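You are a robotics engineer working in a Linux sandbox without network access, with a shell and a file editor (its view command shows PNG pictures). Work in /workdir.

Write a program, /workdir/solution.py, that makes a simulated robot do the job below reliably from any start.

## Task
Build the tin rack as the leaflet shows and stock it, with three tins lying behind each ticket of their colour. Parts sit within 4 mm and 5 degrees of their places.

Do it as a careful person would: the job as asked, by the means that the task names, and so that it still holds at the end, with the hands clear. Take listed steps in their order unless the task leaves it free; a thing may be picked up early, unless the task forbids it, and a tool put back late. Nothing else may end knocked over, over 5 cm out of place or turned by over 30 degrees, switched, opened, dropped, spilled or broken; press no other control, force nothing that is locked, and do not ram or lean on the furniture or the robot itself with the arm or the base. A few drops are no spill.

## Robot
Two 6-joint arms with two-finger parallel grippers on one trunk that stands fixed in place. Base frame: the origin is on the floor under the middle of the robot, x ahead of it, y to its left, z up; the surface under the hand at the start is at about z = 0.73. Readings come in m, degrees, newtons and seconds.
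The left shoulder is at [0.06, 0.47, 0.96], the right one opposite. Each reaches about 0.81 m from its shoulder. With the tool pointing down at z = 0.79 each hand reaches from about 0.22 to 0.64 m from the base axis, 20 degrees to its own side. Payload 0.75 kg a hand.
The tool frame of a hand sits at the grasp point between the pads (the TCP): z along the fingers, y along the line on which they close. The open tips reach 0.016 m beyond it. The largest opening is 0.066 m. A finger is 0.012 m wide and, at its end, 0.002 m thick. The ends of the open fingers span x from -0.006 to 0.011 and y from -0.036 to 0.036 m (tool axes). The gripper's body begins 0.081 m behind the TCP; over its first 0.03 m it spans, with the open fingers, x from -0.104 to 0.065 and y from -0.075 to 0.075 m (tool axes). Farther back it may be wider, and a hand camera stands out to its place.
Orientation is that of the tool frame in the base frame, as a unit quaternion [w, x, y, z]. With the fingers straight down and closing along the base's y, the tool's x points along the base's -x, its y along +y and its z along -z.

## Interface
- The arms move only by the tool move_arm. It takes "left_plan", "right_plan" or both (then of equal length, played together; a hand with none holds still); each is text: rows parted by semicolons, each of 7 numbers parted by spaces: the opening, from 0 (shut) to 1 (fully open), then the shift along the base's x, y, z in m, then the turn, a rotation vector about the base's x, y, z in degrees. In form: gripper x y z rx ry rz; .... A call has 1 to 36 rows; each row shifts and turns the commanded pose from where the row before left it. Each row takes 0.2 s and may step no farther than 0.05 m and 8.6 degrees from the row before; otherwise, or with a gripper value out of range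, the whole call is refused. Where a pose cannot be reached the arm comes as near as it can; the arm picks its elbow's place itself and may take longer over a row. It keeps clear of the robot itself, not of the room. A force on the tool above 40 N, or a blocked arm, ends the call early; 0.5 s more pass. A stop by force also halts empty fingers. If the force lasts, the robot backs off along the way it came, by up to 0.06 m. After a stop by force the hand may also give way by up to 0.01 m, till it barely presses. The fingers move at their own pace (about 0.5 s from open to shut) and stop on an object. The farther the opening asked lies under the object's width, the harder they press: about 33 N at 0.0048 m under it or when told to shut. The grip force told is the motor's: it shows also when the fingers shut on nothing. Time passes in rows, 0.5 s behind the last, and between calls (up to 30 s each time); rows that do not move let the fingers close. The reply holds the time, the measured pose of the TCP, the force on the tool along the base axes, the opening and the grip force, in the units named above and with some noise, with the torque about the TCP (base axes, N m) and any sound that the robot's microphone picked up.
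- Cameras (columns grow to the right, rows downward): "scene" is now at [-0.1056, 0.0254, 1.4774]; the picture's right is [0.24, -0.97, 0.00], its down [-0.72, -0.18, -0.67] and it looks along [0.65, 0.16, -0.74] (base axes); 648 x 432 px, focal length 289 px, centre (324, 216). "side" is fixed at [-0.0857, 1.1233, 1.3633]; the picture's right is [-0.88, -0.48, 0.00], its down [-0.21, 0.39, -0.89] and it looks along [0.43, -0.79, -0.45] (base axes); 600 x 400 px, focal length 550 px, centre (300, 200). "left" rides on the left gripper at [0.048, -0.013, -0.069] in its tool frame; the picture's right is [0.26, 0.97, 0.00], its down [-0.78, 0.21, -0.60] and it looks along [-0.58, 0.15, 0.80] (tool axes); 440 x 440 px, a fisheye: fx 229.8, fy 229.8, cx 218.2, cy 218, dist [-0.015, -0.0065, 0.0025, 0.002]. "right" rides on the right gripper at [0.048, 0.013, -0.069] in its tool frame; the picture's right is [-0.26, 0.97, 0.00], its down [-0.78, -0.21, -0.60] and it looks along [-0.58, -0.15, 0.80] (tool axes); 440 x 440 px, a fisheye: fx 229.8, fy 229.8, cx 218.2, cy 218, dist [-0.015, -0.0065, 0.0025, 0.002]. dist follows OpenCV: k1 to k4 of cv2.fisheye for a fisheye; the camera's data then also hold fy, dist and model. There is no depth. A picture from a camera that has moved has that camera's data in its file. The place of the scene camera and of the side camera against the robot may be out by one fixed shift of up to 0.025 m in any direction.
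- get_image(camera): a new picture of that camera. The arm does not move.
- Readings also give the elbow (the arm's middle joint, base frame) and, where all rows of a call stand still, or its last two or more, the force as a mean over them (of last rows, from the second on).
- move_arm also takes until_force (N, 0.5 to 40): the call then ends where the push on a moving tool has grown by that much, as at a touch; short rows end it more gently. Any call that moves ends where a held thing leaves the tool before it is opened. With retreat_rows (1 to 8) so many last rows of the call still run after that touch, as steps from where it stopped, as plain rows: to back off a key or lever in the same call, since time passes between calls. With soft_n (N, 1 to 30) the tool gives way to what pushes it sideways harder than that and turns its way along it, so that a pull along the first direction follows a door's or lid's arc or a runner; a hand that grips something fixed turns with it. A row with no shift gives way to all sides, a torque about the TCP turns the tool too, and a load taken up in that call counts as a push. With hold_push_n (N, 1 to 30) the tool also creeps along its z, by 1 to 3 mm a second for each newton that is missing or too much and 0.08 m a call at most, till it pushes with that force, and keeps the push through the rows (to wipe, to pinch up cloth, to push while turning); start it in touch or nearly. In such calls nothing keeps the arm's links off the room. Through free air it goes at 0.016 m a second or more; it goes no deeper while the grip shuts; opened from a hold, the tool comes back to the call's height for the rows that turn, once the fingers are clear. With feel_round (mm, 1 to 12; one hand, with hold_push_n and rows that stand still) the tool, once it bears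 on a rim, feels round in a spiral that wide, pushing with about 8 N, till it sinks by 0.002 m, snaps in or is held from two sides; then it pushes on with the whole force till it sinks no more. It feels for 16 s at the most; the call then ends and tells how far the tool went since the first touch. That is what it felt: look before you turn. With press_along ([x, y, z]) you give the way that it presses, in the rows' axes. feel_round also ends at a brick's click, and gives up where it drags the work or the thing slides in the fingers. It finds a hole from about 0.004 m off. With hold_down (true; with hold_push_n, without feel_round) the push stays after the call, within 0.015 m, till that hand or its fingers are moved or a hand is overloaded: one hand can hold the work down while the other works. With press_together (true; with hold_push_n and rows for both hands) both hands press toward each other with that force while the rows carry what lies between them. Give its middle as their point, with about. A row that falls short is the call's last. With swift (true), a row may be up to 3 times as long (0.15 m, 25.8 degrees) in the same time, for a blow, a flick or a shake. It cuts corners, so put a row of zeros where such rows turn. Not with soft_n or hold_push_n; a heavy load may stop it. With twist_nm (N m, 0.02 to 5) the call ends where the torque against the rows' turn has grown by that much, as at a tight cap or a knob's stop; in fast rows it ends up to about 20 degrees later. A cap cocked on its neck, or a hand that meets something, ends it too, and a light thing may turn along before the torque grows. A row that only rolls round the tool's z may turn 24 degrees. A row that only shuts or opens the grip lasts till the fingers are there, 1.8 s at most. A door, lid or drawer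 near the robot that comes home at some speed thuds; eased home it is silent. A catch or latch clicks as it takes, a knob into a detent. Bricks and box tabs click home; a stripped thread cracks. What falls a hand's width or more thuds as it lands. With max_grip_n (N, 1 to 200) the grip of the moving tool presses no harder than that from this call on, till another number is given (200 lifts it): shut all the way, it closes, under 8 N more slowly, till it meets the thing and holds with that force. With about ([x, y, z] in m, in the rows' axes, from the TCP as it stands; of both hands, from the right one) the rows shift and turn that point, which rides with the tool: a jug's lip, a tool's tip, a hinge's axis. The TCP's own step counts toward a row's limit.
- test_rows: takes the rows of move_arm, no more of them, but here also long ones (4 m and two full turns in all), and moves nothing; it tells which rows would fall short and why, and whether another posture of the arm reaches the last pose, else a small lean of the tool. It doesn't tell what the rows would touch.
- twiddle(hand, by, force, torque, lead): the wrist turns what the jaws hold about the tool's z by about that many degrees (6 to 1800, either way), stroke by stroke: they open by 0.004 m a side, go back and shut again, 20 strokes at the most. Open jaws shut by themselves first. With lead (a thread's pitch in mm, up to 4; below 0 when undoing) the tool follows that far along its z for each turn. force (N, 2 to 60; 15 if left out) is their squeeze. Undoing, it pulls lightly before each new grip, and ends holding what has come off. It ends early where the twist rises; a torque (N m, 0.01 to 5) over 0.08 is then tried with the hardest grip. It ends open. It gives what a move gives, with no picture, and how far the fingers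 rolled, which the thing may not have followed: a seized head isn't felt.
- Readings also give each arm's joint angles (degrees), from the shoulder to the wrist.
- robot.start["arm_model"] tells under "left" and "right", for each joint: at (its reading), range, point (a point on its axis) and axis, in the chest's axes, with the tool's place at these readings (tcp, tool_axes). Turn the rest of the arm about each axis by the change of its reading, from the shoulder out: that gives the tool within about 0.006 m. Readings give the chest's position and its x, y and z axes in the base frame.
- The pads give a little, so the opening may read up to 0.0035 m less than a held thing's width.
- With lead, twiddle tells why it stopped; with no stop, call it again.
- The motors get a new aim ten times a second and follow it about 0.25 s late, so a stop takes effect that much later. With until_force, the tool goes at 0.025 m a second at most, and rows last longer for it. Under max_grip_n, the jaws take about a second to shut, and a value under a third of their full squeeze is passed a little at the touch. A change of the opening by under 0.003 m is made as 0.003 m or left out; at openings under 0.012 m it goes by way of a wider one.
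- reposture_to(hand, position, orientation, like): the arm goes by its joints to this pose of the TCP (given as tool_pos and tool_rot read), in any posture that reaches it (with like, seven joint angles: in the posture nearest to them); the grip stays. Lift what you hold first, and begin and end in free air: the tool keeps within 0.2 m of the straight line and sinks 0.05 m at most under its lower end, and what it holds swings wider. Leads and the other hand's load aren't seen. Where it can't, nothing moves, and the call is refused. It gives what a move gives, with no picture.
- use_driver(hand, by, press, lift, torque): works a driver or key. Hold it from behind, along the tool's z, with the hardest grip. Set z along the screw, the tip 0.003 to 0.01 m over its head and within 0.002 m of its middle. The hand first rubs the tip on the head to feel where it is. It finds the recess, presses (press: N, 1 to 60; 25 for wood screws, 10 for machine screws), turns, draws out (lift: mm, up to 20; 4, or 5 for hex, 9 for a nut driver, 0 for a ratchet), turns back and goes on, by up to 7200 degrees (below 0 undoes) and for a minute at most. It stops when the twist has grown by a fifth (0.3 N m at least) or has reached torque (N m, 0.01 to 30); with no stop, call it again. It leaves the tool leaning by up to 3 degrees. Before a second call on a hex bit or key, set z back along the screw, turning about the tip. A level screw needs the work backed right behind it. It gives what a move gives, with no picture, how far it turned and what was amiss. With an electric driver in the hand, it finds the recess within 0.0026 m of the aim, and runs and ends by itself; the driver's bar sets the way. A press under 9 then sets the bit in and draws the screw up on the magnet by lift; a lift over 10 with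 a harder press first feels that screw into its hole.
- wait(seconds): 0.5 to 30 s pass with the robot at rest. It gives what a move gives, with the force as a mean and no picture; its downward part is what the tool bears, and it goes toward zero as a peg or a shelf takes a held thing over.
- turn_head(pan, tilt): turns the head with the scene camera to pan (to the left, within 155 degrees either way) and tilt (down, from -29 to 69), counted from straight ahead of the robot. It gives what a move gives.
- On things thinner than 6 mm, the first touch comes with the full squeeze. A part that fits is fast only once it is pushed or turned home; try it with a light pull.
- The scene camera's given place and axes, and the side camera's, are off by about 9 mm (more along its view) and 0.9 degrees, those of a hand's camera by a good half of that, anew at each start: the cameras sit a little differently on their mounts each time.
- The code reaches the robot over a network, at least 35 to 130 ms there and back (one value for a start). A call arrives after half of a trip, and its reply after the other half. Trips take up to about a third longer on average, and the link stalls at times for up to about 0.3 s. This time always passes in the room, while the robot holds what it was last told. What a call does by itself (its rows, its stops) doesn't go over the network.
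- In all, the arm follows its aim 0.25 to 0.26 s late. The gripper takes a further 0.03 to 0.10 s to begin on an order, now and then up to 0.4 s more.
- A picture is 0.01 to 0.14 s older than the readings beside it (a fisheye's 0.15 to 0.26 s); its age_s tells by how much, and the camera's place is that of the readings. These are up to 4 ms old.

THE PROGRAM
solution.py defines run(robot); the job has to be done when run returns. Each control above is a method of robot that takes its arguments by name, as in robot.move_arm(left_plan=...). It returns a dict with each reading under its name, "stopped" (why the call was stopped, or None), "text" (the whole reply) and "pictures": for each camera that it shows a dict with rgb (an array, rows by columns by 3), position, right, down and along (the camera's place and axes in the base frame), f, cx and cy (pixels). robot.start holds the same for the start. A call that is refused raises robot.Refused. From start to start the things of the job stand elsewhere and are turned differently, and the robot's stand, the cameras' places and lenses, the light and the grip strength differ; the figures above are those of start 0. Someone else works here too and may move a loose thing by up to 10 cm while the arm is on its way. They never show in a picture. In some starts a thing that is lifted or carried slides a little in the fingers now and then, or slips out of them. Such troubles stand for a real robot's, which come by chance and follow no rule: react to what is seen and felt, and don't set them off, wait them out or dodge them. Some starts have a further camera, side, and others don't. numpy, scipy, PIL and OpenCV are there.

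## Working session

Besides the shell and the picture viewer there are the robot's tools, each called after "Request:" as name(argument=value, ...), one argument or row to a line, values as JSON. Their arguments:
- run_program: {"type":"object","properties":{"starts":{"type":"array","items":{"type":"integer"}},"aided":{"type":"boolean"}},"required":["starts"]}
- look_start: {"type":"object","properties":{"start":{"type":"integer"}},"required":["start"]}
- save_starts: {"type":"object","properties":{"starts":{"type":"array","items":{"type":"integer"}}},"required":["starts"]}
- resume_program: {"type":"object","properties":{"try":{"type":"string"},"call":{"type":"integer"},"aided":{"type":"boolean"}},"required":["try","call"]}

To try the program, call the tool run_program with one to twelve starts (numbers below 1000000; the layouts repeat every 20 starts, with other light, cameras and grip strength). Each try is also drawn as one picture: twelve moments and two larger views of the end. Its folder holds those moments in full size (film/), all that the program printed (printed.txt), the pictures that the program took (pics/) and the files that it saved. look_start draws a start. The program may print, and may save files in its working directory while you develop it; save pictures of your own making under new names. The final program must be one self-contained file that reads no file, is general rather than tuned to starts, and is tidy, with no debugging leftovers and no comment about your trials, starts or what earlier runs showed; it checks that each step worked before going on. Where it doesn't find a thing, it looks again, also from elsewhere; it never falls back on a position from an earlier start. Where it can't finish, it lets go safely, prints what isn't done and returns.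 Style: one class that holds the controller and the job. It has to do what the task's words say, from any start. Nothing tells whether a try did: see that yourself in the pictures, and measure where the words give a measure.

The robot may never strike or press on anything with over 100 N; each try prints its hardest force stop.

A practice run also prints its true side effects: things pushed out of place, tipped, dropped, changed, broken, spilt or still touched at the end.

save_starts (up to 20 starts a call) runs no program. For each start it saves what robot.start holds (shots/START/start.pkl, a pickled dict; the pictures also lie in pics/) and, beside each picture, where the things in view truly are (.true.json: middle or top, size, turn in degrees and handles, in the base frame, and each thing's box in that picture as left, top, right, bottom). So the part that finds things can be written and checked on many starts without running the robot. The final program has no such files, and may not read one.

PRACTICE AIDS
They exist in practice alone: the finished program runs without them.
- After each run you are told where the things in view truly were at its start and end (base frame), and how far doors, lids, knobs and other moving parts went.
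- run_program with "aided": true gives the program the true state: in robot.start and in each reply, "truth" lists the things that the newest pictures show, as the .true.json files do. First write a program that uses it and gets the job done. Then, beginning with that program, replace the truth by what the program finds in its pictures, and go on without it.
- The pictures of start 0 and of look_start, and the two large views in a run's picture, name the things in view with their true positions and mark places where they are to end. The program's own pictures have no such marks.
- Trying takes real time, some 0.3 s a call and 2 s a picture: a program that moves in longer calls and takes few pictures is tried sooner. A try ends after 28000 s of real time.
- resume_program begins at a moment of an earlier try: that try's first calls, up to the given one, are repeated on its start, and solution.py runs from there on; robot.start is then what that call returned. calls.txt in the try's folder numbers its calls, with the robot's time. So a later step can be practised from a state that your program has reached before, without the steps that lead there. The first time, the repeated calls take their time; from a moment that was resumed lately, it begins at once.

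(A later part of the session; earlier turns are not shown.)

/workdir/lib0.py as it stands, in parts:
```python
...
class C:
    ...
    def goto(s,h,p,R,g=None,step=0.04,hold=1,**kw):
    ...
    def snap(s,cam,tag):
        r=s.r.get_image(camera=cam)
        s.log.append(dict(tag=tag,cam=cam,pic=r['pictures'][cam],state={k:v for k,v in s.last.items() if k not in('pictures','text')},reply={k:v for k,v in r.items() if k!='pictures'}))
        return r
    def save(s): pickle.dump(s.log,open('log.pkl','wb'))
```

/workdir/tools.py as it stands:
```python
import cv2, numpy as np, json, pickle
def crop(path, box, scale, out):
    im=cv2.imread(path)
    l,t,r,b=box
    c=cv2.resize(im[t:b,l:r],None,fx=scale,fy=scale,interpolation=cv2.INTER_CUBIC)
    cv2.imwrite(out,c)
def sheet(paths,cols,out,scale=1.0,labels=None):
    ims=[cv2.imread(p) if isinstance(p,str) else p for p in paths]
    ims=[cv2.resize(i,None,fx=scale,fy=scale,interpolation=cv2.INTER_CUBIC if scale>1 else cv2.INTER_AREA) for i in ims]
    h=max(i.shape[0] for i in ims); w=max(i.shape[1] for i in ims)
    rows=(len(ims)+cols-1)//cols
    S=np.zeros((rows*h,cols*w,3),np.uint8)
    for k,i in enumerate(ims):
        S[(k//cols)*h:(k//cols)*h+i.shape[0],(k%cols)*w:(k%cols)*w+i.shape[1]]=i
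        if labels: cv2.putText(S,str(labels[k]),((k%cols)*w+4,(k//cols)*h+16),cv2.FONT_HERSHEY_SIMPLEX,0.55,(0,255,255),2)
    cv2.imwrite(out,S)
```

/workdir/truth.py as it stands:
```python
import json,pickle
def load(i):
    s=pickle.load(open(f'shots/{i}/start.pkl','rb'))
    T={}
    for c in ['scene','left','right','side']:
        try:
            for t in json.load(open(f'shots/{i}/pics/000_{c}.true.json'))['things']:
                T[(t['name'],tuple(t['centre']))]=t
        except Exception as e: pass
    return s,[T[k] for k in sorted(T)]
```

View /workdir/v/b.png

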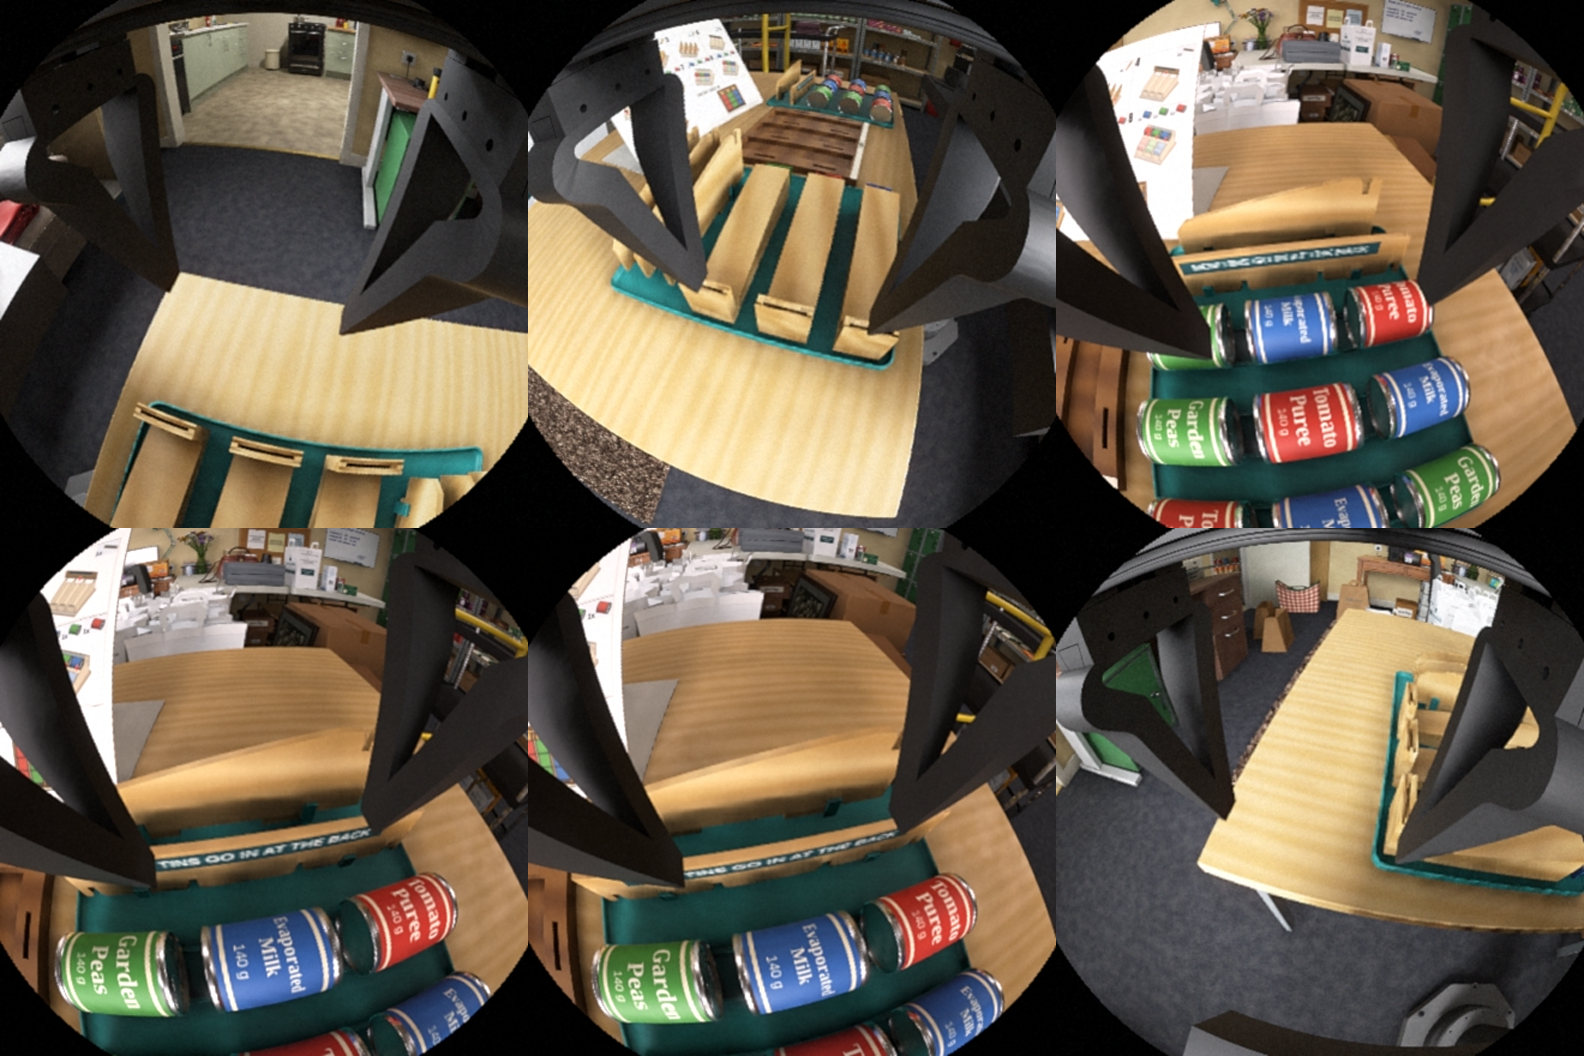

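```bash
cd /workdir
cat > kin.py <<'EOF'
import numpy as np
from scipy.spatial.transform import Rotation as Rot
DOWN=np.diag([-1.,1.,-1.])
def q2R(q): return Rot.from_quat([q[1],q[2],q[3],q[0]]).as_matrix()
def rz(d): return Rot.from_euler('z',d,degrees=True).as_matrix()
def ry(d): return Rot.from_euler('y',d,degrees=True).as_matrix()
def rx(d): return Rot.from_euler('x',d,degrees=True).as_matrix()
SH={'left':np.array([0.06,0.47,0.96]),'right':np.array([0.06,-0.47,0.96])}
def wrist_dist(h,p,R): return np.linalg.norm(np.array(p)-0.1997*R[:,2]-SH[h])
class Arm:
    def __init__(s,m,chest):
        k=[0,1,3,4,5,6]
        s.at=np.array(m['at'])[k]; s.P=np.array(m['point'])[k]+chest; s.A=np.array(m['axis'])[k]
        s.A/=np.linalg.norm(s.A,axis=1)[:,None]
        s.rng=np.array(m['range'])[k]
        s.tcp=np.array(m['tcp'])+chest; s.R=Rot.from_matrix(np.array(m['tool_axes']).T).as_matrix()
    def fk(s,q,jac=False):
        R=np.eye(3);t=np.zeros(3);ax=[];pt=[]
        for i in range(6):
            ax.append(R@s.A[i]);pt.append(R@s.P[i]+t)
            r=Rot.from_rotvec(s.A[i]*np.radians(q[i]-s.at[i])).as_matrix()
            t=t+R@(s.P[i]-r@s.P[i]);R=R@r
        p=R@s.tcp+t
        if jac:
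            ax=np.array(ax);pt=np.array(pt)
            return p,R@s.R,np.vstack([np.cross(ax,p-pt).T,ax.T]),ax,pt
        return p,R@s.R
EOF
python3 -c "
from kin import *
from truth import *
s,T=load(0)
L=pickle.load(open('runs/002_start0/log.pkl','rb'))
A={h:Arm(s['arm_model'][h],np.array(s['chest position'])) for h in('left','right')}
for l in L[1:-2]:
    h=l['cam'];st=l['state'];q=np.array(st[h+'_joint angles'])[[0,1,3,4,5,6]]
    p,R=A[h].fk(q);Rm=q2R(st[h+'_tool_rot']);pic=l['pic']
    Rc=np.array([pic['right'],pic['down'],pic['along']]).T
    print(h,q,((p-st[h+'_tool_pos'])*1000).round(1),Rot.from_matrix(R@Rm.T).as_rotvec(degrees=True).round(2),(R.T@(pic['position']-p)*1000).round(1),Rot.from_matrix(R.T@Rc).as_rotvec(degrees=True).round(2),round(wrist_dist(h,p,R),3))
print(L[1]['reply']['taken'], len(L[1]['reply']['truth']))
"
```

```text
left [ 29.4  43.6  40.5 -11.8  74.7  30.3] [-0.3 -0.1 -0.5] [ 0.07 -0.01  0.09] [ 47.9 -13.3 -70.5] [-31.26 -24.03  72.42] 0.586
left [ 33.1  56.5  15.8 -12.8  86.7  30.7] [0.  0.6 0.5] [-0.09 -0.06 -0.03] [ 48.2 -14.2 -70.6] [-31.28 -24.02  72.47] 0.605
left [ 33.1  56.4  15.9 -12.9  86.6  30.8] [-0.   0.5  0.5] [ 0.03  0.03 -0.02] [ 48.3 -13.8 -70.2] [-31.28 -23.97  72.46] 0.605
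left [ 33.2  51.4  45.3 -14.4  63.8  36.6] [-0.2 -0.6  0.3] [-0.06  0.02 -0.03] [ 48.2 -13.2 -69.6] [-31.29 -23.9   72.51] 0.579
left [ 24.   38.4  69.1 -12.2  51.3  29.9] [-0.1  0.4 -0.3] [0.05 0.   0.09] [ 48.2 -14.  -70.7] [-31.28 -24.08  72.49] 0.53
left [13.1 32.  80.1 -6.9 44.9 16.9] [-0.2 -0.2  0.1] [-0.   -0.07 -0.06] [ 48.  -13.7 -70.4] [-31.26 -23.97  72.35] 0.5
left [25.7 28.3 73.   0.3 80.1 25.4] [-0.   0.5  0.2] [0.   0.09 0.14] [ 48.7 -14.1 -70.1] [-31.27 -24.05  72.48] 0.52
left [28.5 26.3 95.5  0.3 58.7 28.3] [0.1 0.1 0.3] [ 0.02  0.06 -0.  ] [ 48.6 -13.7 -70. ] [-31.23 -23.98  72.45] 0.449
left [ 21.4  55.7  45.3  11.5 107.   22.3] [-0.2  0.5  0.1] [0.01 0.05 0.08] [ 48.9 -14.3 -69.8] [-31.29 -24.04  72.38] 0.579
left [ 20.5  69.6  21.5  11.9 116.2  23.2] [0.1 0.3 0.4] [-0.06 -0.09 -0.03] [ 49.  -13.8 -70.6] [-31.34 -24.19  72.39] 0.603
left [26.6 35.8 90.8 13.6 81.6 21.7] [-0.5  0.6 -0. ] [0.05 0.15 0.04] [ 48.9 -13.9 -69.7] [-31.32 -24.09  72.42] 0.465
left [  9.6   4.6 101.1   0.8  74.6   9.8] [0.2 0.1 0.3] [-0.02 -0.07  0.12] [ 48.8 -13.7 -70. ] [-31.2  -23.89  72.51] 0.429
left [-16.8   8.8 105.5   1.2  66.2 -16.9] [0.  0.4 0.2] [ 0.07 -0.11 -0.02] [ 48.6 -14.  -70.1] [-31.24 -23.96  72.47] 0.412
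left [-13.6  26.4  79.3   1.2  74.7 -13.9] [-0.1  0.   0.2] [ 0.04 -0.04  0.07] [ 48.3 -13.8 -69.8] [-31.2  -23.97  72.46] 0.502
left [-26.8 -11.  137.8   1.6  53.7 -27.5] [-0.3  0.   0.1] [-0.11  0.05  0.07] [ 48.5 -13.7 -70.1] [-31.31 -23.97  72.47] 0.272
left [-16.    8.6 106.   -0.7  65.4  74. ] [-0.1  0.3 -0.1] [-0.07  0.1   0.08] [ 49.1 -11.8 -70.2] [-31.14 -24.1   72.4 ] 0.41
left [-26.6  17.8 103.2  -0.5  59.   63.8] [-0.3  0.2  0.3] [ 0.02 -0.05  0.1 ] [ 49.  -11.9 -69.8] [-31.18 -24.09  72.44] 0.421
left [ -16.7   10.1  103.     0.7   68.9 -106.2] [-0.1  0.3  0.3] [-0.1  -0.04 -0.  ] [ 46.5 -13.5 -70. ] [-31.1  -23.85  72.45] 0.422
left [ -29.3   21.    98.4    0.3   63.6 -119.1] [-0.1 -0.3 -0.4] [-0.04  0.15 -0.1 ] [ 47.1 -13.6 -70.3] [-31.21 -23.75  72.39] 0.439
right [33.1 24.2 83.   0.5 73.2 33.1] [ 0.1 -0.3  0.4] [-0.04 -0.02  0.03] [ 48.8  13.1 -69. ] [-25.79 -33.27 100.8 ] 0.491
right [27.7 45.4 54.1  0.6 80.9 28. ] [ 0.  -0.3  0.3] [-0.    0.12  0.01] [ 49.2  12.9 -69.5] [-25.83 -33.34 100.73] 0.564
right [ 25.7  65.1  15.5   3.9 106.8  27. ] [ 0.2  0.1 -0.5] [ 0.    0.01 -0.12] [ 49.4  12.8 -69.9] [-25.81 -33.33 100.77] 0.605
 16
```

```bash
cd /workdir; cat kin.py lib0.py > solution.py; cat >> solution.py <<'EOF'
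def run(robot):
    c=C(robot)
    def look(h,target,d,yaw,pitch,tag,roll=0,g=1.0,safe=None):
        R=rz(yaw)@rx(roll)@ry(-pitch)@DOWN
        p=np.array(target)-d*R[:,2]
        w=wrist_dist(h,p,R)
        if w>0.598: print('skip',tag,target,w); return
        if safe:
            p0,R0=c.cmd[h]
            c.goto(h,[p0[0],p0[1],max(p0[2],safe)],R0,g=g)
            c.goto(h,[p[0],p[1],max(p[2],safe)],R,g=g)
        c.goto(h,p,R,g=g,hold=2); c.snap(h,tag)
    c.goto('right',[0.30,-0.45,1.0],DOWN)
    # leaflet
    look('left',[0.72,0.13,0.95],0.12,-30,45,'leaf')
    look('left',[0.72,0.11,0.90],0.12,-30,45,'leaf')
    # base
    B=np.array([0.437,0.041,0.746])
    look('left',B,0.14,0,20,'base')
    look('left',B+[0,0.04,0],0.10,-40,10,'base')
    look('left',B+[-0.05,0.12,0],0.05,0,0,'base')
    look('left',B+[-0.05,0.04,0],0.05,0,10,'base')
    look('left',B+[0.07,0.12,0],0.05,0,15,'base')
    look('left',B+[0.07,0.04,0],0.06,-45,30,'base')
    look('left',B+[-0.07,0.04,0],0.06,-90,20,'base')
    look('left',B+[0.0,0.08,0],0.07,-90,20,'base')
    look('left',B+[-0.10,0.04,0],0.06,0,50,'base',safe=0.85)
    look('left',B+[-0.08,0.04,0],0.07,0,20,'base',g=0.1)
    look('left',B+[-0.08,0.04,0],0.07,0,20,'base',g=0.0)
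    look('left',B+[-0.08,0.04,0],0.07,0,20,'base',g=0.75)
    # tickets
    look('left',[0.388,0.227,0.77],0.06,-90,20,'tick',safe=0.88)
    look('left',[0.388,0.227,0.77],0.06,0,0,'tick',safe=0.88)
    look('left',[0.388,0.23,0.77],0.07,60,-10,'tick',safe=0.88)
    # lips
    look('left',[0.388,0.47,0.79],0.04,-90,0,'lip',safe=0.88)
    look('left',[0.388,0.48,0.77],0.06,-90,45,'lip',safe=0.88)
    look('left',[0.388,0.47,0.79],0.04,0,0,'lip',safe=0.88)
    look('left',[0.28,0.38,0.76],0.08,0,45,'ramp',safe=0.88)
    look('left',[0.28,0.44,0.76],0.06,0,45,'ramp',safe=0.88)
    # dividers
    look('left',[0.50,0.35,0.78],0.08,0,25,'div',safe=0.9)
    look('left',[0.52,0.27,0.80],0.06,0,15,'div',safe=0.9)
    look('left',[0.52,0.43,0.80],0.06,0,15,'div',safe=0.9)
    look('left',[0.56,0.36,0.83],0.06,-90,10,'div',safe=0.92)
    look('left',[0.56,0.48,0.79],0.06,-90,30,'div',safe=0.92)
    c.goto('left',[0.45,0.48,1.0],rz(-90)@DOWN)
    c.goto('left',[0.30,0.45,1.0],DOWN)
    look('right',[0.72,-0.04,0.95],0.12,30,45,'leaf')
    look('right',[0.72,-0.04,0.90],0.12,30,45,'leaf')
    look('right',B+[0,-0.04,0],0.14,0,20,'base')
    look('right',B+[-0.03,-0.08,0],0.07,0,20,'base')
    look('right',B+[0.0,-0.04,0],0.08,45,25,'base')
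    look('right',B+[0.0,-0.08,0],0.08,90,20,'base')
    look('right',[0.386,-0.29,0.78],0.12,0,0,'tins',safe=0.9)
    look('right',[0.386,-0.29,0.78],0.08,90,0,'tins',safe=0.9)
    look('right',[0.50,-0.29,0.78],0.08,0,25,'head',safe=0.9)
    look('right',[0.51,-0.21,0.78],0.06,0,25,'head',safe=0.9)
    look('right',[0.51,-0.37,0.78],0.06,0,25,'head',safe=0.9)
    look('right',[0.55,-0.30,0.81],0.07,0,0,'head',safe=0.9)
    look('right',[0.55,-0.30,0.83],0.06,90,10,'head',safe=0.92)
    look('right',[0.55,-0.43,0.79],0.07,90,30,'head',safe=0.92)
    c.goto('right',[0.45,-0.48,1.0],rz(90)@DOWN)
    c.goto('right',[0.30,-0.45,1.0],DOWN)
    c.snap('scene','a'); c.snap('side','a')
    c.save()
EOF
```

```text
(no output)
```

Request:
run_program(
  starts=[1],
)

```text
start 1: the program ran to its end; ended at 161 s after 131 calls; force stops 0; side effects: none; picture: runs/003_start1/film.png
truly, at the start (base frame, m): tin rack base middle [0.437, 0.041, 0.738], turned -86.0 degrees; ramp middle [0.31, 0.367, 0.763], turned 180.0 degrees; tomato ticket middle [0.388, 0.227, 0.752], turned 0.0 degrees; small tomato puree tin middle [0.386, -0.292, 0.761], turned -92.0 degrees; small tomato puree tin middle [0.306, -0.199, 0.761], turned -92.0 degrees; small tomato puree tin middle [0.467, -0.385, 0.761], turned -92.0 degrees; ramp middle [0.388, 0.367, 0.763], turned 180.0 degrees; peas ticket middle [0.466, 0.227, 0.752], turned 0.0 degrees; small garden pea tin middle [0.299, -0.379, 0.761], turned -92.0 degrees; small garden pea tin middle [0.474, -0.205, 0.761], turned -92.0 degrees; small garden pea tin middle [0.39, -0.202, 0.761], turned -92.0 degrees; ramp middle [0.466, 0.367, 0.763], turned 180.0 degrees; milk ticket middle [0.31, 0.227, 0.752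], turned 0.0 degrees; small milk tin middle [0.47, -0.295, 0.761], turned -92.0 degrees; small milk tin middle [0.383, -0.382, 0.761], turned -92.0 degrees; small milk tin middle [0.302, -0.289, 0.761], turned -92.0 degrees
truly, at the end (base frame, m): tin rack base middle [0.437, 0.041, 0.738], turned -86.0 degrees; ramp middle [0.31, 0.367, 0.763], turned 180.0 degrees; tomato ticket middle [0.388, 0.227, 0.752], turned 0.0 degrees; small tomato puree tin middle [0.386, -0.292, 0.761], turned -92.0 degrees; small tomato puree tin middle [0.306, -0.199, 0.761], turned -92.0 degrees; small tomato puree tin middle [0.467, -0.385, 0.761], turned -92.0 degrees; ramp middle [0.388, 0.367, 0.763], turned 180.0 degrees; peas ticket middle [0.466, 0.227, 0.752], turned 0.0 degrees; small garden pea tin middle [0.299, -0.379, 0.761], turned -92.0 degrees; small garden pea tin middle [0.474, -0.205, 0.761], turned -92.0 degrees; small garden pea tin middle [0.39, -0.202, 0.761], turned -92.0 degrees; ramp middle [0.466, 0.367, 0.763], turned 180.0 degrees; milk ticket middle [0.31, 0.227, 0.752], turned 0.0 degrees; small milk tin middle [0.47, -0.295, 0.761], turned -92.0 degrees; small milk tin middle [0.383, -0.382, 0.761], turned -92.0 degrees; small milk tin middle [0.302, -0.289, 0.761], turned -92.0 degrees
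rr [-2.7 -0.6  1.1] [ 0.16  2.27 -0.49] F [-5.0, -2.6, 0.1] stop None [] t 126.5
right goto [ 0.386 -0.29   0.86 ] err [0.7 0.7 3.7] [ 0.41  1.38 -0.16] F [0.4, 1.3, 3.2] stop None [] t 127.9
right goto [ 0.386 -0.29   0.9  ] err [-4.5 -1.5 -6.7] [-0.41  3.16  0.16] F [0.2, -1.0, -4.7] stop None [] t 129.1
right goto [ 0.4662 -0.29    0.9   ] err [-3.3 -2.7 -1.8] [0.37 0.63 0.44] F [-5.0, -4.1, 0.7] stop None [] t 132.3
right goto [ 0.4662 -0.29    0.8525] err [ 0.6 -0.6  3.1] [ 0.85 -0.18  0.42] F [1.4, -0.3, 3.6] stop None [] t 133.7
right goto [ 0.4662 -0.29    0.9   ] err [-4.8 -3.4 -9.8] [-0.05  1.35  0.22] F [-1.1, -0.1, -4.9] stop None [] t 135.0
right goto [ 0.4846 -0.21    0.9   ] err [-4.  -0.4 -3.3] [0.3  0.51 0.77] F [-5.9, -5.3, -0.1] stop None [] t 136.4
right goto [ 0.4846 -0.21    0.8344] err [0.1 2.1 3.2] [ 0.75 -0.18  0.87] F [1.1, 0.7, 3.2] stop None [] t 137.7
right goto [ 0.4846 -0.21    0.9   ] err [ -5.3  -2.  -14.2] [-0.32  1.35  0.4 ] F [0.0, 0.3, -4.9] stop None [] t 139.0
right goto [ 0.4846 -0.37    0.9   ] err [-1.3  4.2 -4.8] [0.68 0.87 0.62] F [6.8, 3.3, -1.7] stop None [] t 140.6
right goto [ 0.4846 -0.37    0.8344] err [0.9 3.9 4.7] [ 0.83 -0.18  1.01] F [2.9, 1.4, 3.1] stop None [] t 142.0
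right goto [ 0.4846 -0.37    0.9   ] err [ -5.9   1.4 -10.3] [0.57 1.57 0.6 ] F [0.3, 0.1, -4.4] stop None [] t 143.2
right goto [ 0.55 -0.3   0.9 ] err [-3.  -3.  -2.6] [ 0.46  0.34 -0.34] F [-10.8, -4.2, -0.8] stop None [] t 144.8
right goto [ 0.55 -0.3   0.88] err [ 1.9 -1.3  1.6] [ 0.57 -0.11 -0.34] F [2.0, 0.2, 2.9] stop None [] t 146.0
right goto [ 0.55 -0.3   0.92] err [ -2.8  -2.3 -17.3] [-0.11  1.95 -0.23] F [-0.8, -0.6, -3.0] stop None [] t 147.1
right goto [ 0.55   -0.3104  0.92  ] err [-4.3  1.5 -6.6] [0.14 3.01 0.02] F [-7.4, -0.9, -1.9] stop None [] t 150.2
right goto [ 0.55   -0.3104  0.8891] err [-1.1  2.1  2.9] [0.47 1.87 0.  ] F [1.2, 0.8, 2.3] stop None [] t 151.4
right goto [ 0.55   -0.3104  0.92  ] err [ -6.3   1.9 -15.6] [0.07 4.02 0.51] F [0.5, 0.2, -4.3] stop None [] t 152.5
right goto [ 0.55  -0.465  0.92 ] err [-1.9  0.1 -2. ] [0.41 2.37 0.22] F [-10.0, 0.9, -1.0] stop None [] t 154.1
right goto [ 0.55   -0.465   0.8506] err [-0.6 -0.1  2.8] [0.25 1.62 0.52] F [1.2, -1.1, 2.6] stop None [] t 155.4
right goto [ 0.45 -0.48  1.  ] err [ 3.3  0.8 -4. ] [ 0.89  2.68 -0.08] F [8.0, -0.4, 1.1] stop None [] t 157.3
right goto [ 0.3  -0.45  1.  ] err [2.7 1.2 3.2] [1.26 0.23 0.11] F [6.3, -0.2, 1.9] stop None [] t 160.5
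```

```bash
cd /workdir; ls runs; grep -c . runs/003*/printed.txt; grep skip runs/003*/printed.txt; python3 -c "
from tools import *
import glob
L=pickle.load(open(glob.glob('runs/003*/log.pkl')[0],'rb'))
print([(i,l['tag']) for i,l in enumerate(L)])
ims=[cv2.rotate(cv2.cvtColor(l['pic']['rgb'],cv2.COLOR_RGB2BGR),cv2.ROTATE_180) for l in L if l['tag']=='leaf']
sheet(ims,2,'v/a.png',1.8)
"
```

```text
002_start0
003_start1
90
skip leaf [0.72, -0.04, 0.95] 0.6022097272306628
[(0, 'leaf'), (1, 'leaf'), (2, 'base'), (3, 'base'), (4, 'base'), (5, 'base'), (6, 'base'), (7, 'base'), (8, 'base'), (9, 'base'), (10, 'base'), (11, 'base'), (12, 'base'), (13, 'base'), (14, 'tick'), (15, 'tick'), (16, 'tick'), (17, 'lip'), (18, 'lip'), (19, 'lip'), (20, 'ramp'), (21, 'ramp'), (22, 'div'), (23, 'div'), (24, 'div'), (25, 'div'), (26, 'div'), (27, 'leaf'), (28, 'base'), (29, 'base'), (30, 'base'), (31, 'base'), (32, 'tins'), (33, 'tins'), (34, 'head'), (35, 'head'), (36, 'head'), (37, 'head'), (38, 'head'), (39, 'head'), (40, 'a'), (41, 'a')]
```

View /workdir/v/a.png

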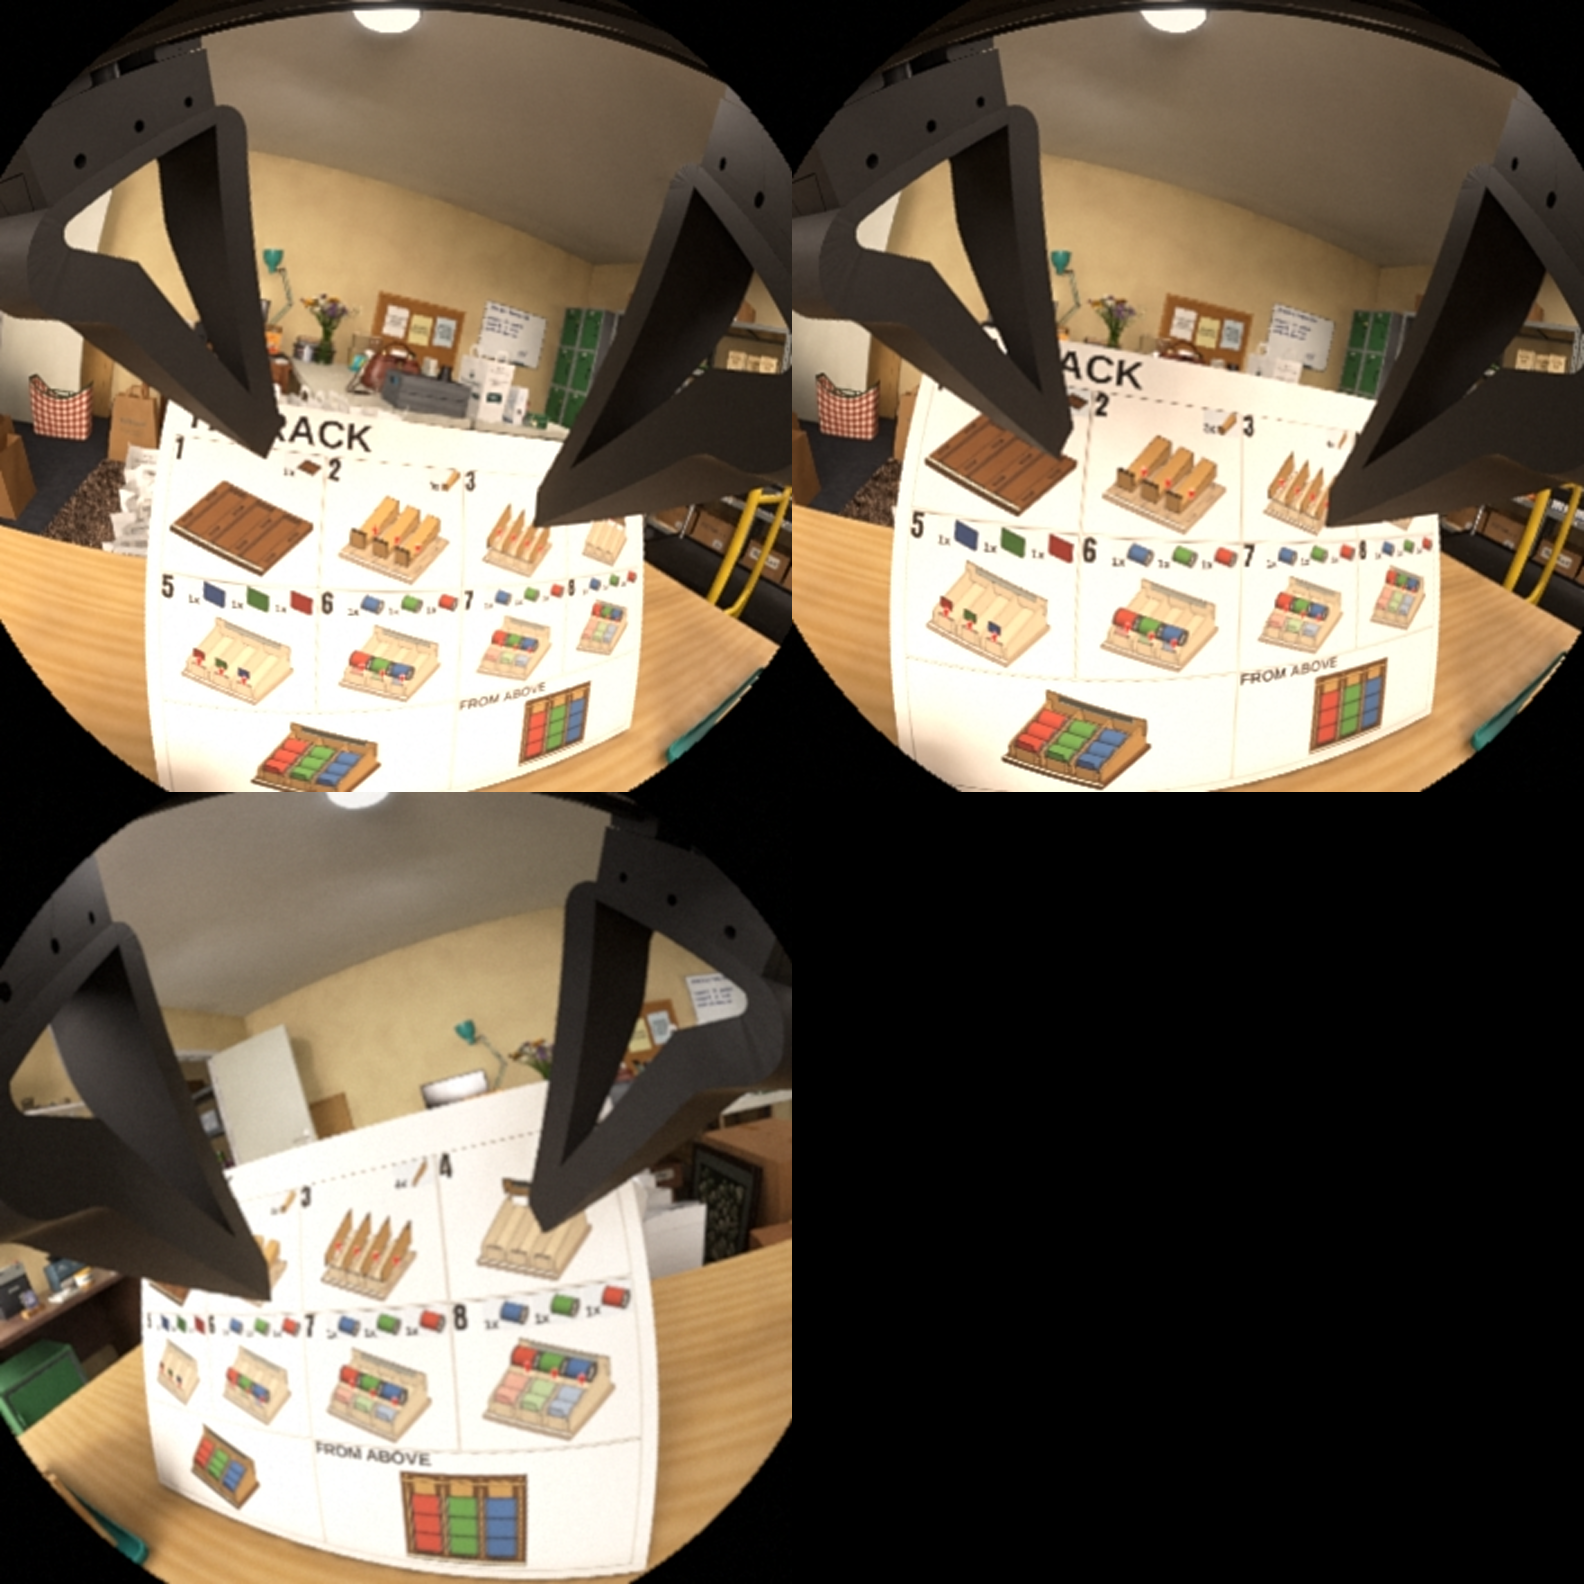

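```bash
cd /workdir
python3 -c "
from tools import *
import glob
L=pickle.load(open(glob.glob('runs/003*/log.pkl')[0],'rb'))
ims=[cv2.rotate(cv2.cvtColor(l['pic']['rgb'],cv2.COLOR_RGB2BGR),cv2.ROTATE_180) for l in L]
k=[2,4,6,9,10,11,14,15,17,18,20,21]
sheet([ims[i] for i in k],4,'v/a.png',1.0,k)
k=[22,23,24,25,26,32,34,35,36,37,38,39]
sheet([ims[i] for i in k],4,'v/b.png',1.0,k)
"
```

```text
(no output)
```

View /workdir/v/a.png

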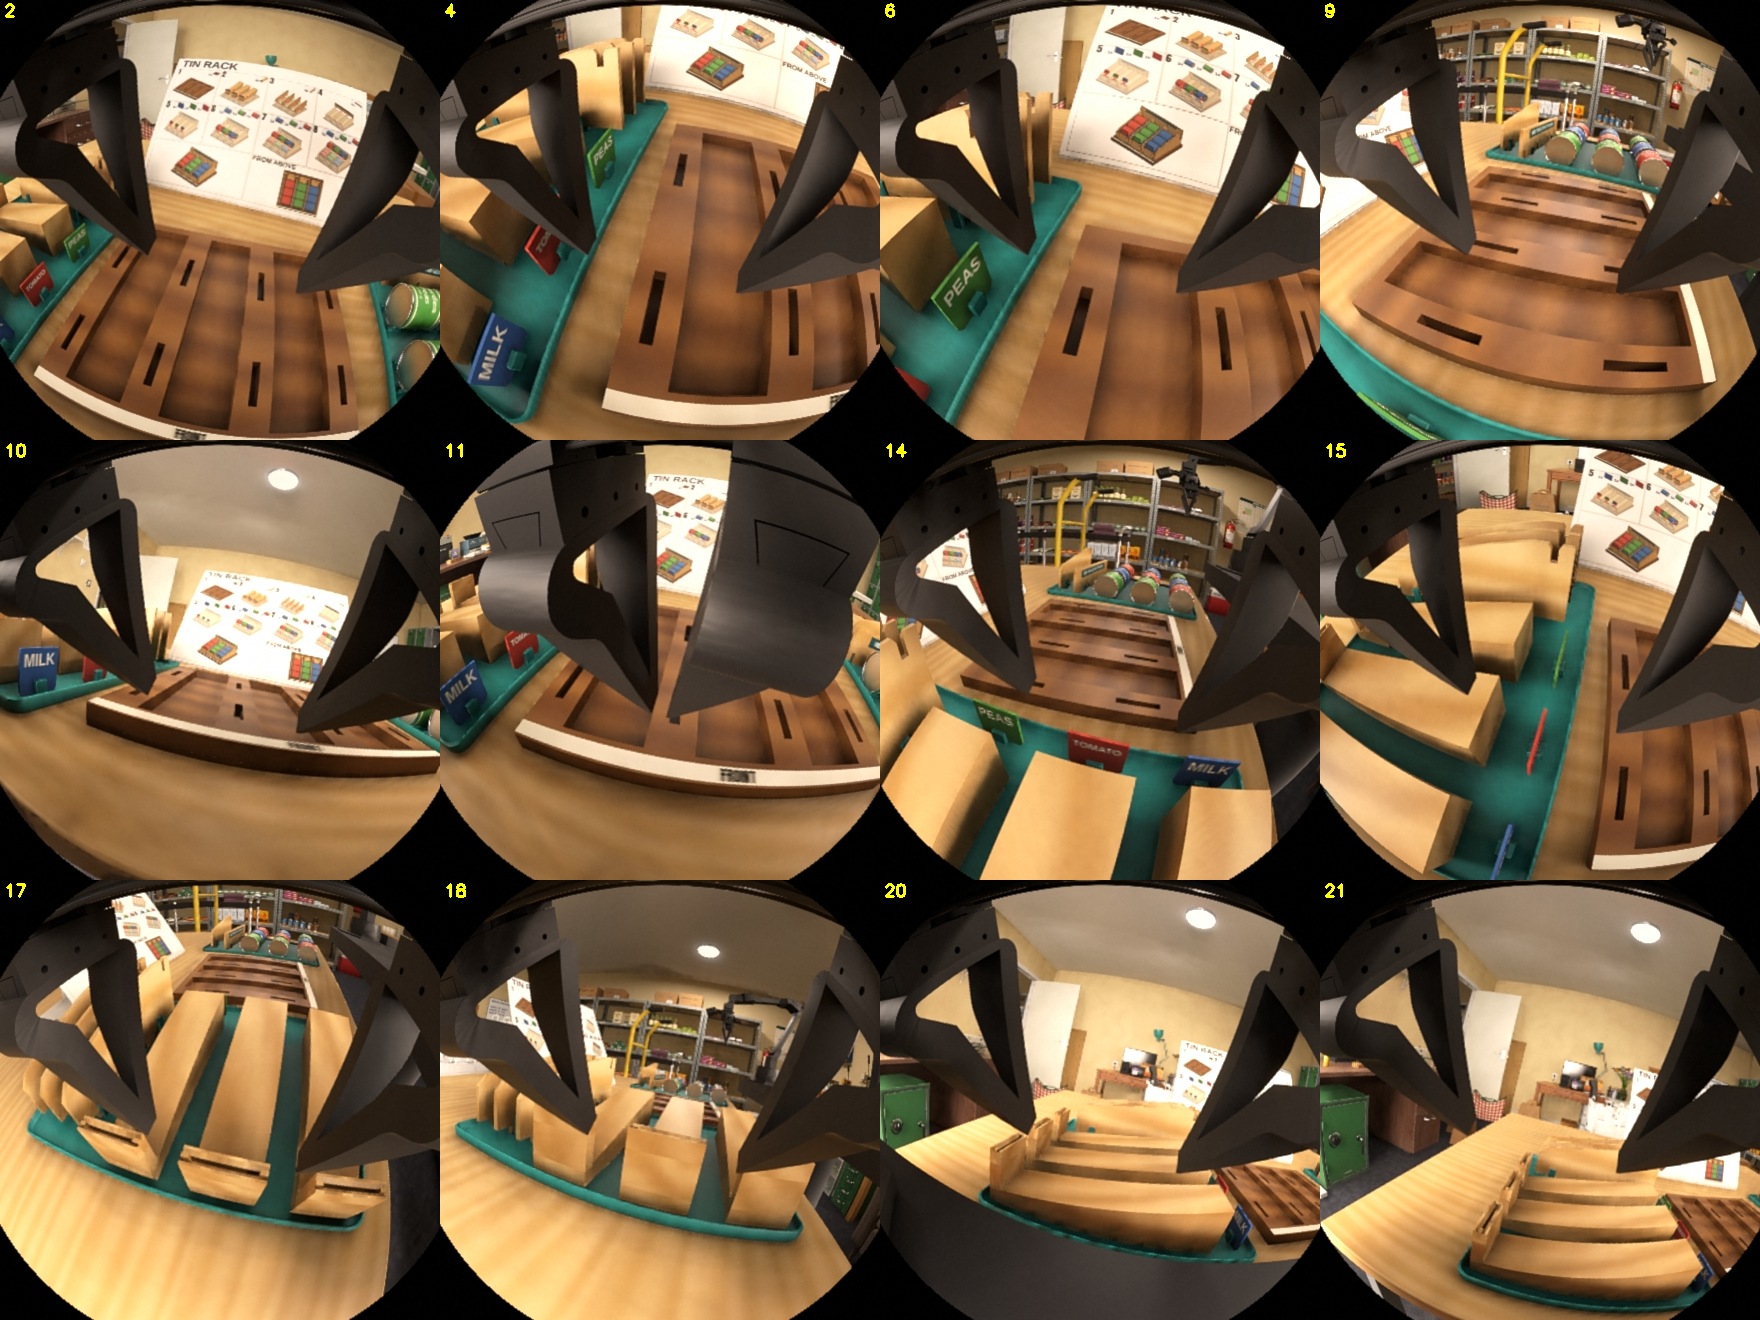

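View /workdir/v/b.png

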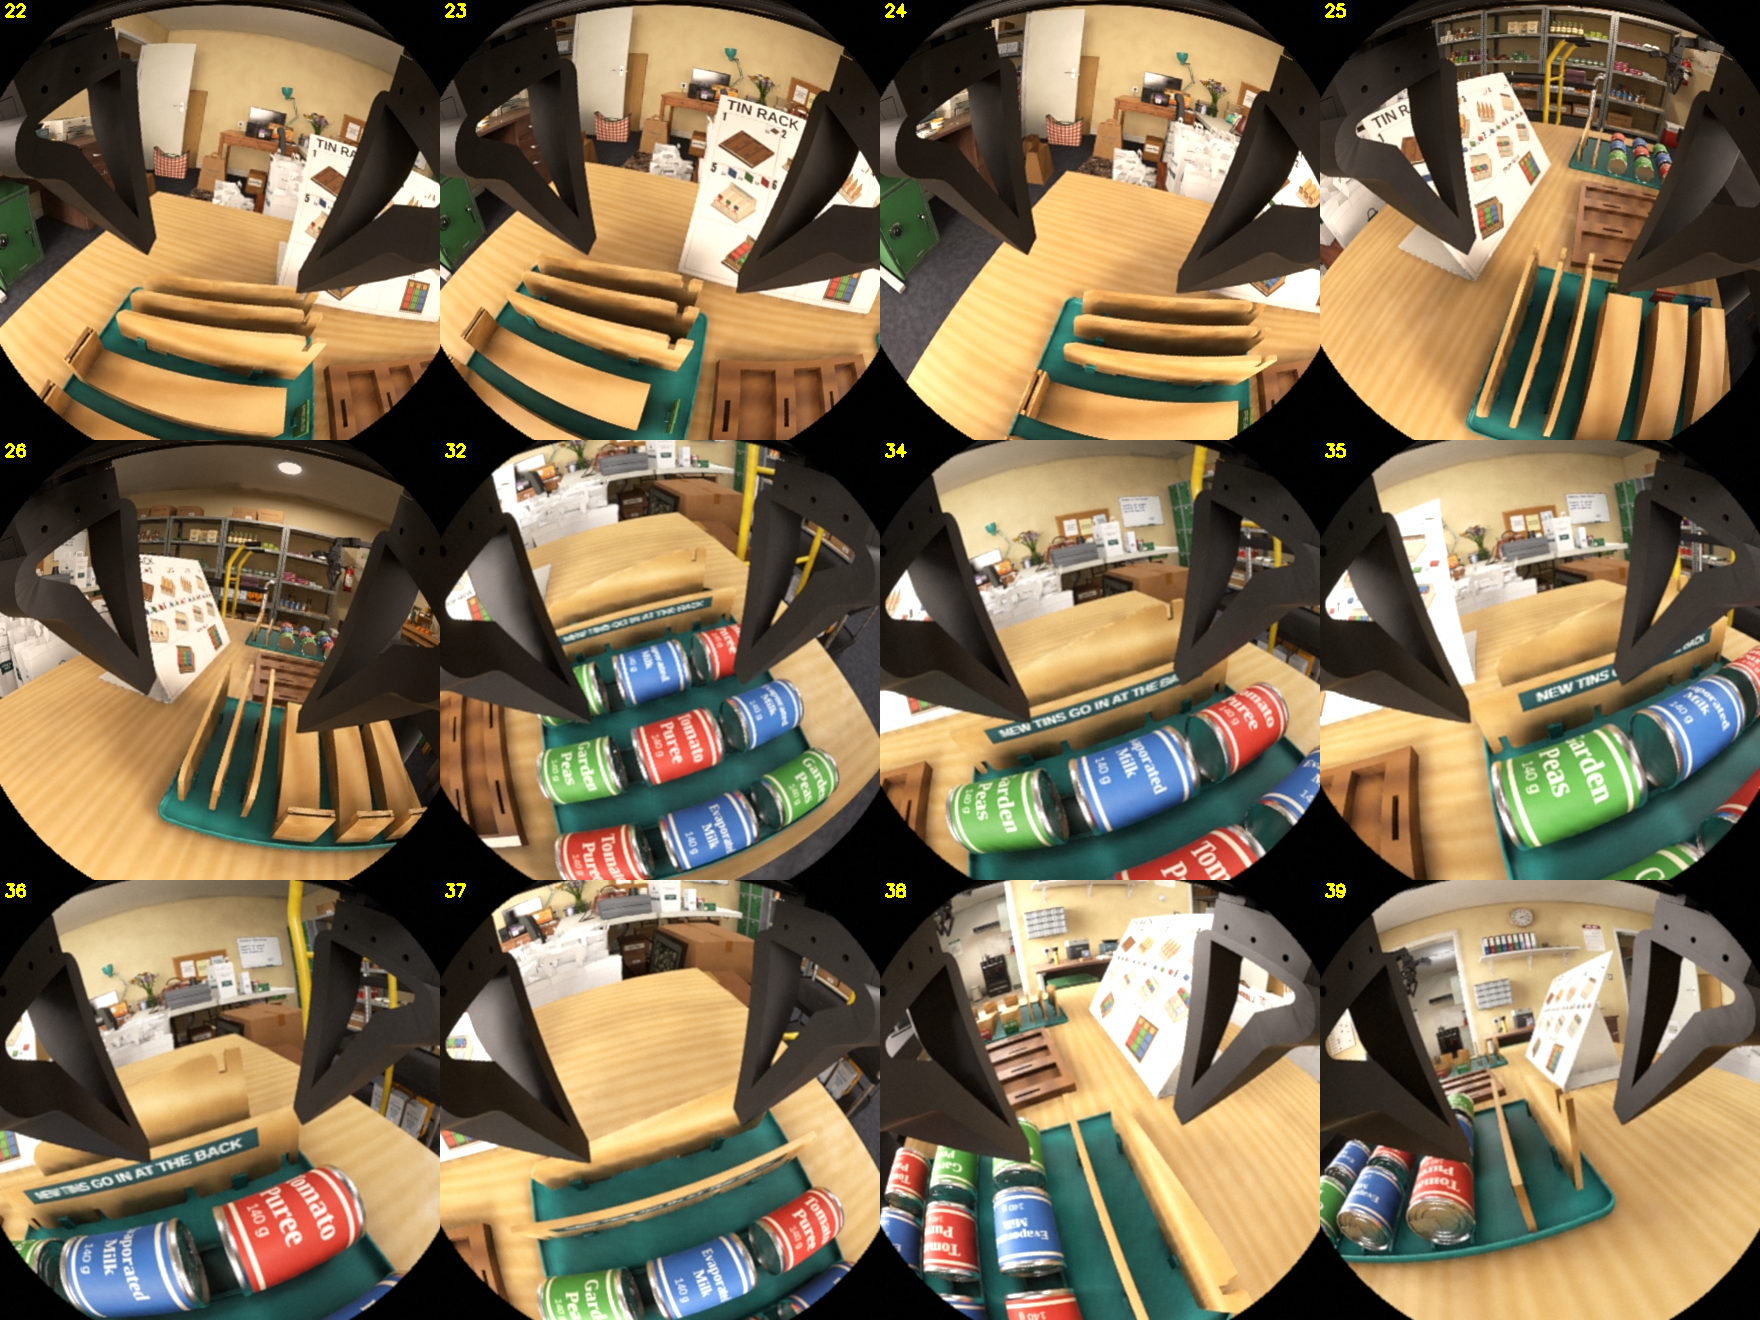

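```bash
cd /workdir; cat > vis0.py <<'EOF'
import numpy as np, cv2, pickle, glob
from kin import *
def T_(R=np.eye(3),p=(0,0,0)):
    T=np.eye(4);T[:3,:3]=R;T[:3,3]=p;return T
def ap(T,P): return np.asarray(P)@T[:3,:3].T+T[:3,3]
inv=np.linalg.inv
def ex(d): return T_(Rot.from_rotvec(d[3:]).as_matrix(),d[:3])
def lg(T): return np.r_[T[:3,3],Rot.from_matrix(T[:3,:3]).as_rotvec()]
class Cam:
    def __init__(s,pic):
        s.rgb=pic['rgb'];s.f=pic['f'];s.c=np.array([pic['cx'],pic['cy']]);s.k=pic.get('dist')
        s.T0=T_(Rot.from_matrix(np.array([pic['right'],pic['down'],pic['along']]).T).as_matrix(),pic['position'])
        s.T=s.T0.copy()
    def pix(s,P):
        if s.k is None: return P[...,:2]/np.maximum(P[...,2:],1e-3)*s.f+s.c
        r=np.hypot(P[...,0],P[...,1])+1e-12;t=np.arctan2(r,P[...,2]);t2=t*t;k=s.k
        return P[...,:2]*(s.f*t*(1+t2*(k[0]+t2*(k[1]+t2*(k[2]+t2*k[3]))))/r)[...,None]+s.c
    def proj(s,P): return s.pix(ap(inv(s.T),P))
    def ray(s,uv):
        d=(np.asarray(uv,float)-s.c)/s.f
        if s.k is None: v=np.concatenate([d,np.ones(d.shape[:-1]+(1,))],-1);return v/np.linalg.norm(v,axis=-1,keepdims=True)
        r=np.linalg.norm(d,axis=-1)+1e-12;t=r.copy();k=s.k
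        for _ in range(6):
            t2=t*t;t=r/(1+t2*(k[0]+t2*(k[1]+t2*(k[2]+t2*k[3]))))
        return np.concatenate([d*(np.sin(t)/r)[...,None],np.cos(t)[...,None]],-1)
def rectify(cam,T,ur,vr,res,grid=0.01):
    """plane z=0 of frame T; picture right = +x(T), up = +y(T)"""
    u=np.arange(ur[0],ur[1],res);v=np.arange(vr[1],vr[0],-res)
    U,V=np.meshgrid(u,v);uv=cam.proj(ap(T,np.stack([U,V,0*U],-1))).astype(np.float32)
    im=cv2.remap(cv2.cvtColor(cam.rgb,cv2.COLOR_RGB2BGR),uv[...,0],uv[...,1],cv2.INTER_CUBIC)
    if grid:
        for a in np.arange(np.ceil(ur[0]/grid),ur[1]/grid):
            x=int(round((a*grid-ur[0])/res));cv2.line(im,(x,0),(x,6),(0,255,255),1);im[::int(round(grid/res/2)),min(x,im.shape[1]-1)]=(255,255,0)
            if a%2==0: cv2.putText(im,'%d'%round(a*grid*1000),(x-10,18),0,0.38,(0,255,255),1)
        for a in np.arange(np.ceil(vr[0]/grid),vr[1]/grid):
            y=int(round((vr[1]-a*grid)/res));cv2.line(im,(0,y),(6,y),(0,255,255),1)
            if a%2==0: cv2.putText(im,'%d'%round(a*grid*1000),(8,y+4),0,0.38,(0,255,255),1)
    return im
EOF
python3 -c "
from vis0 import *
from tools import *
L=pickle.load(open('runs/003_start1/log.pkl','rb'))
B=T_(rz(4),[0.437,0.041,0.746])
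ims=[rectify(Cam(L[i]['pic']),B@T_(rz(-90)),(-0.17,0.17),(-0.16,0.16),0.0006) for i in (2,3,28)]
sheet(ims,3,'v/a.png')
"
```

```text
(no output)
```

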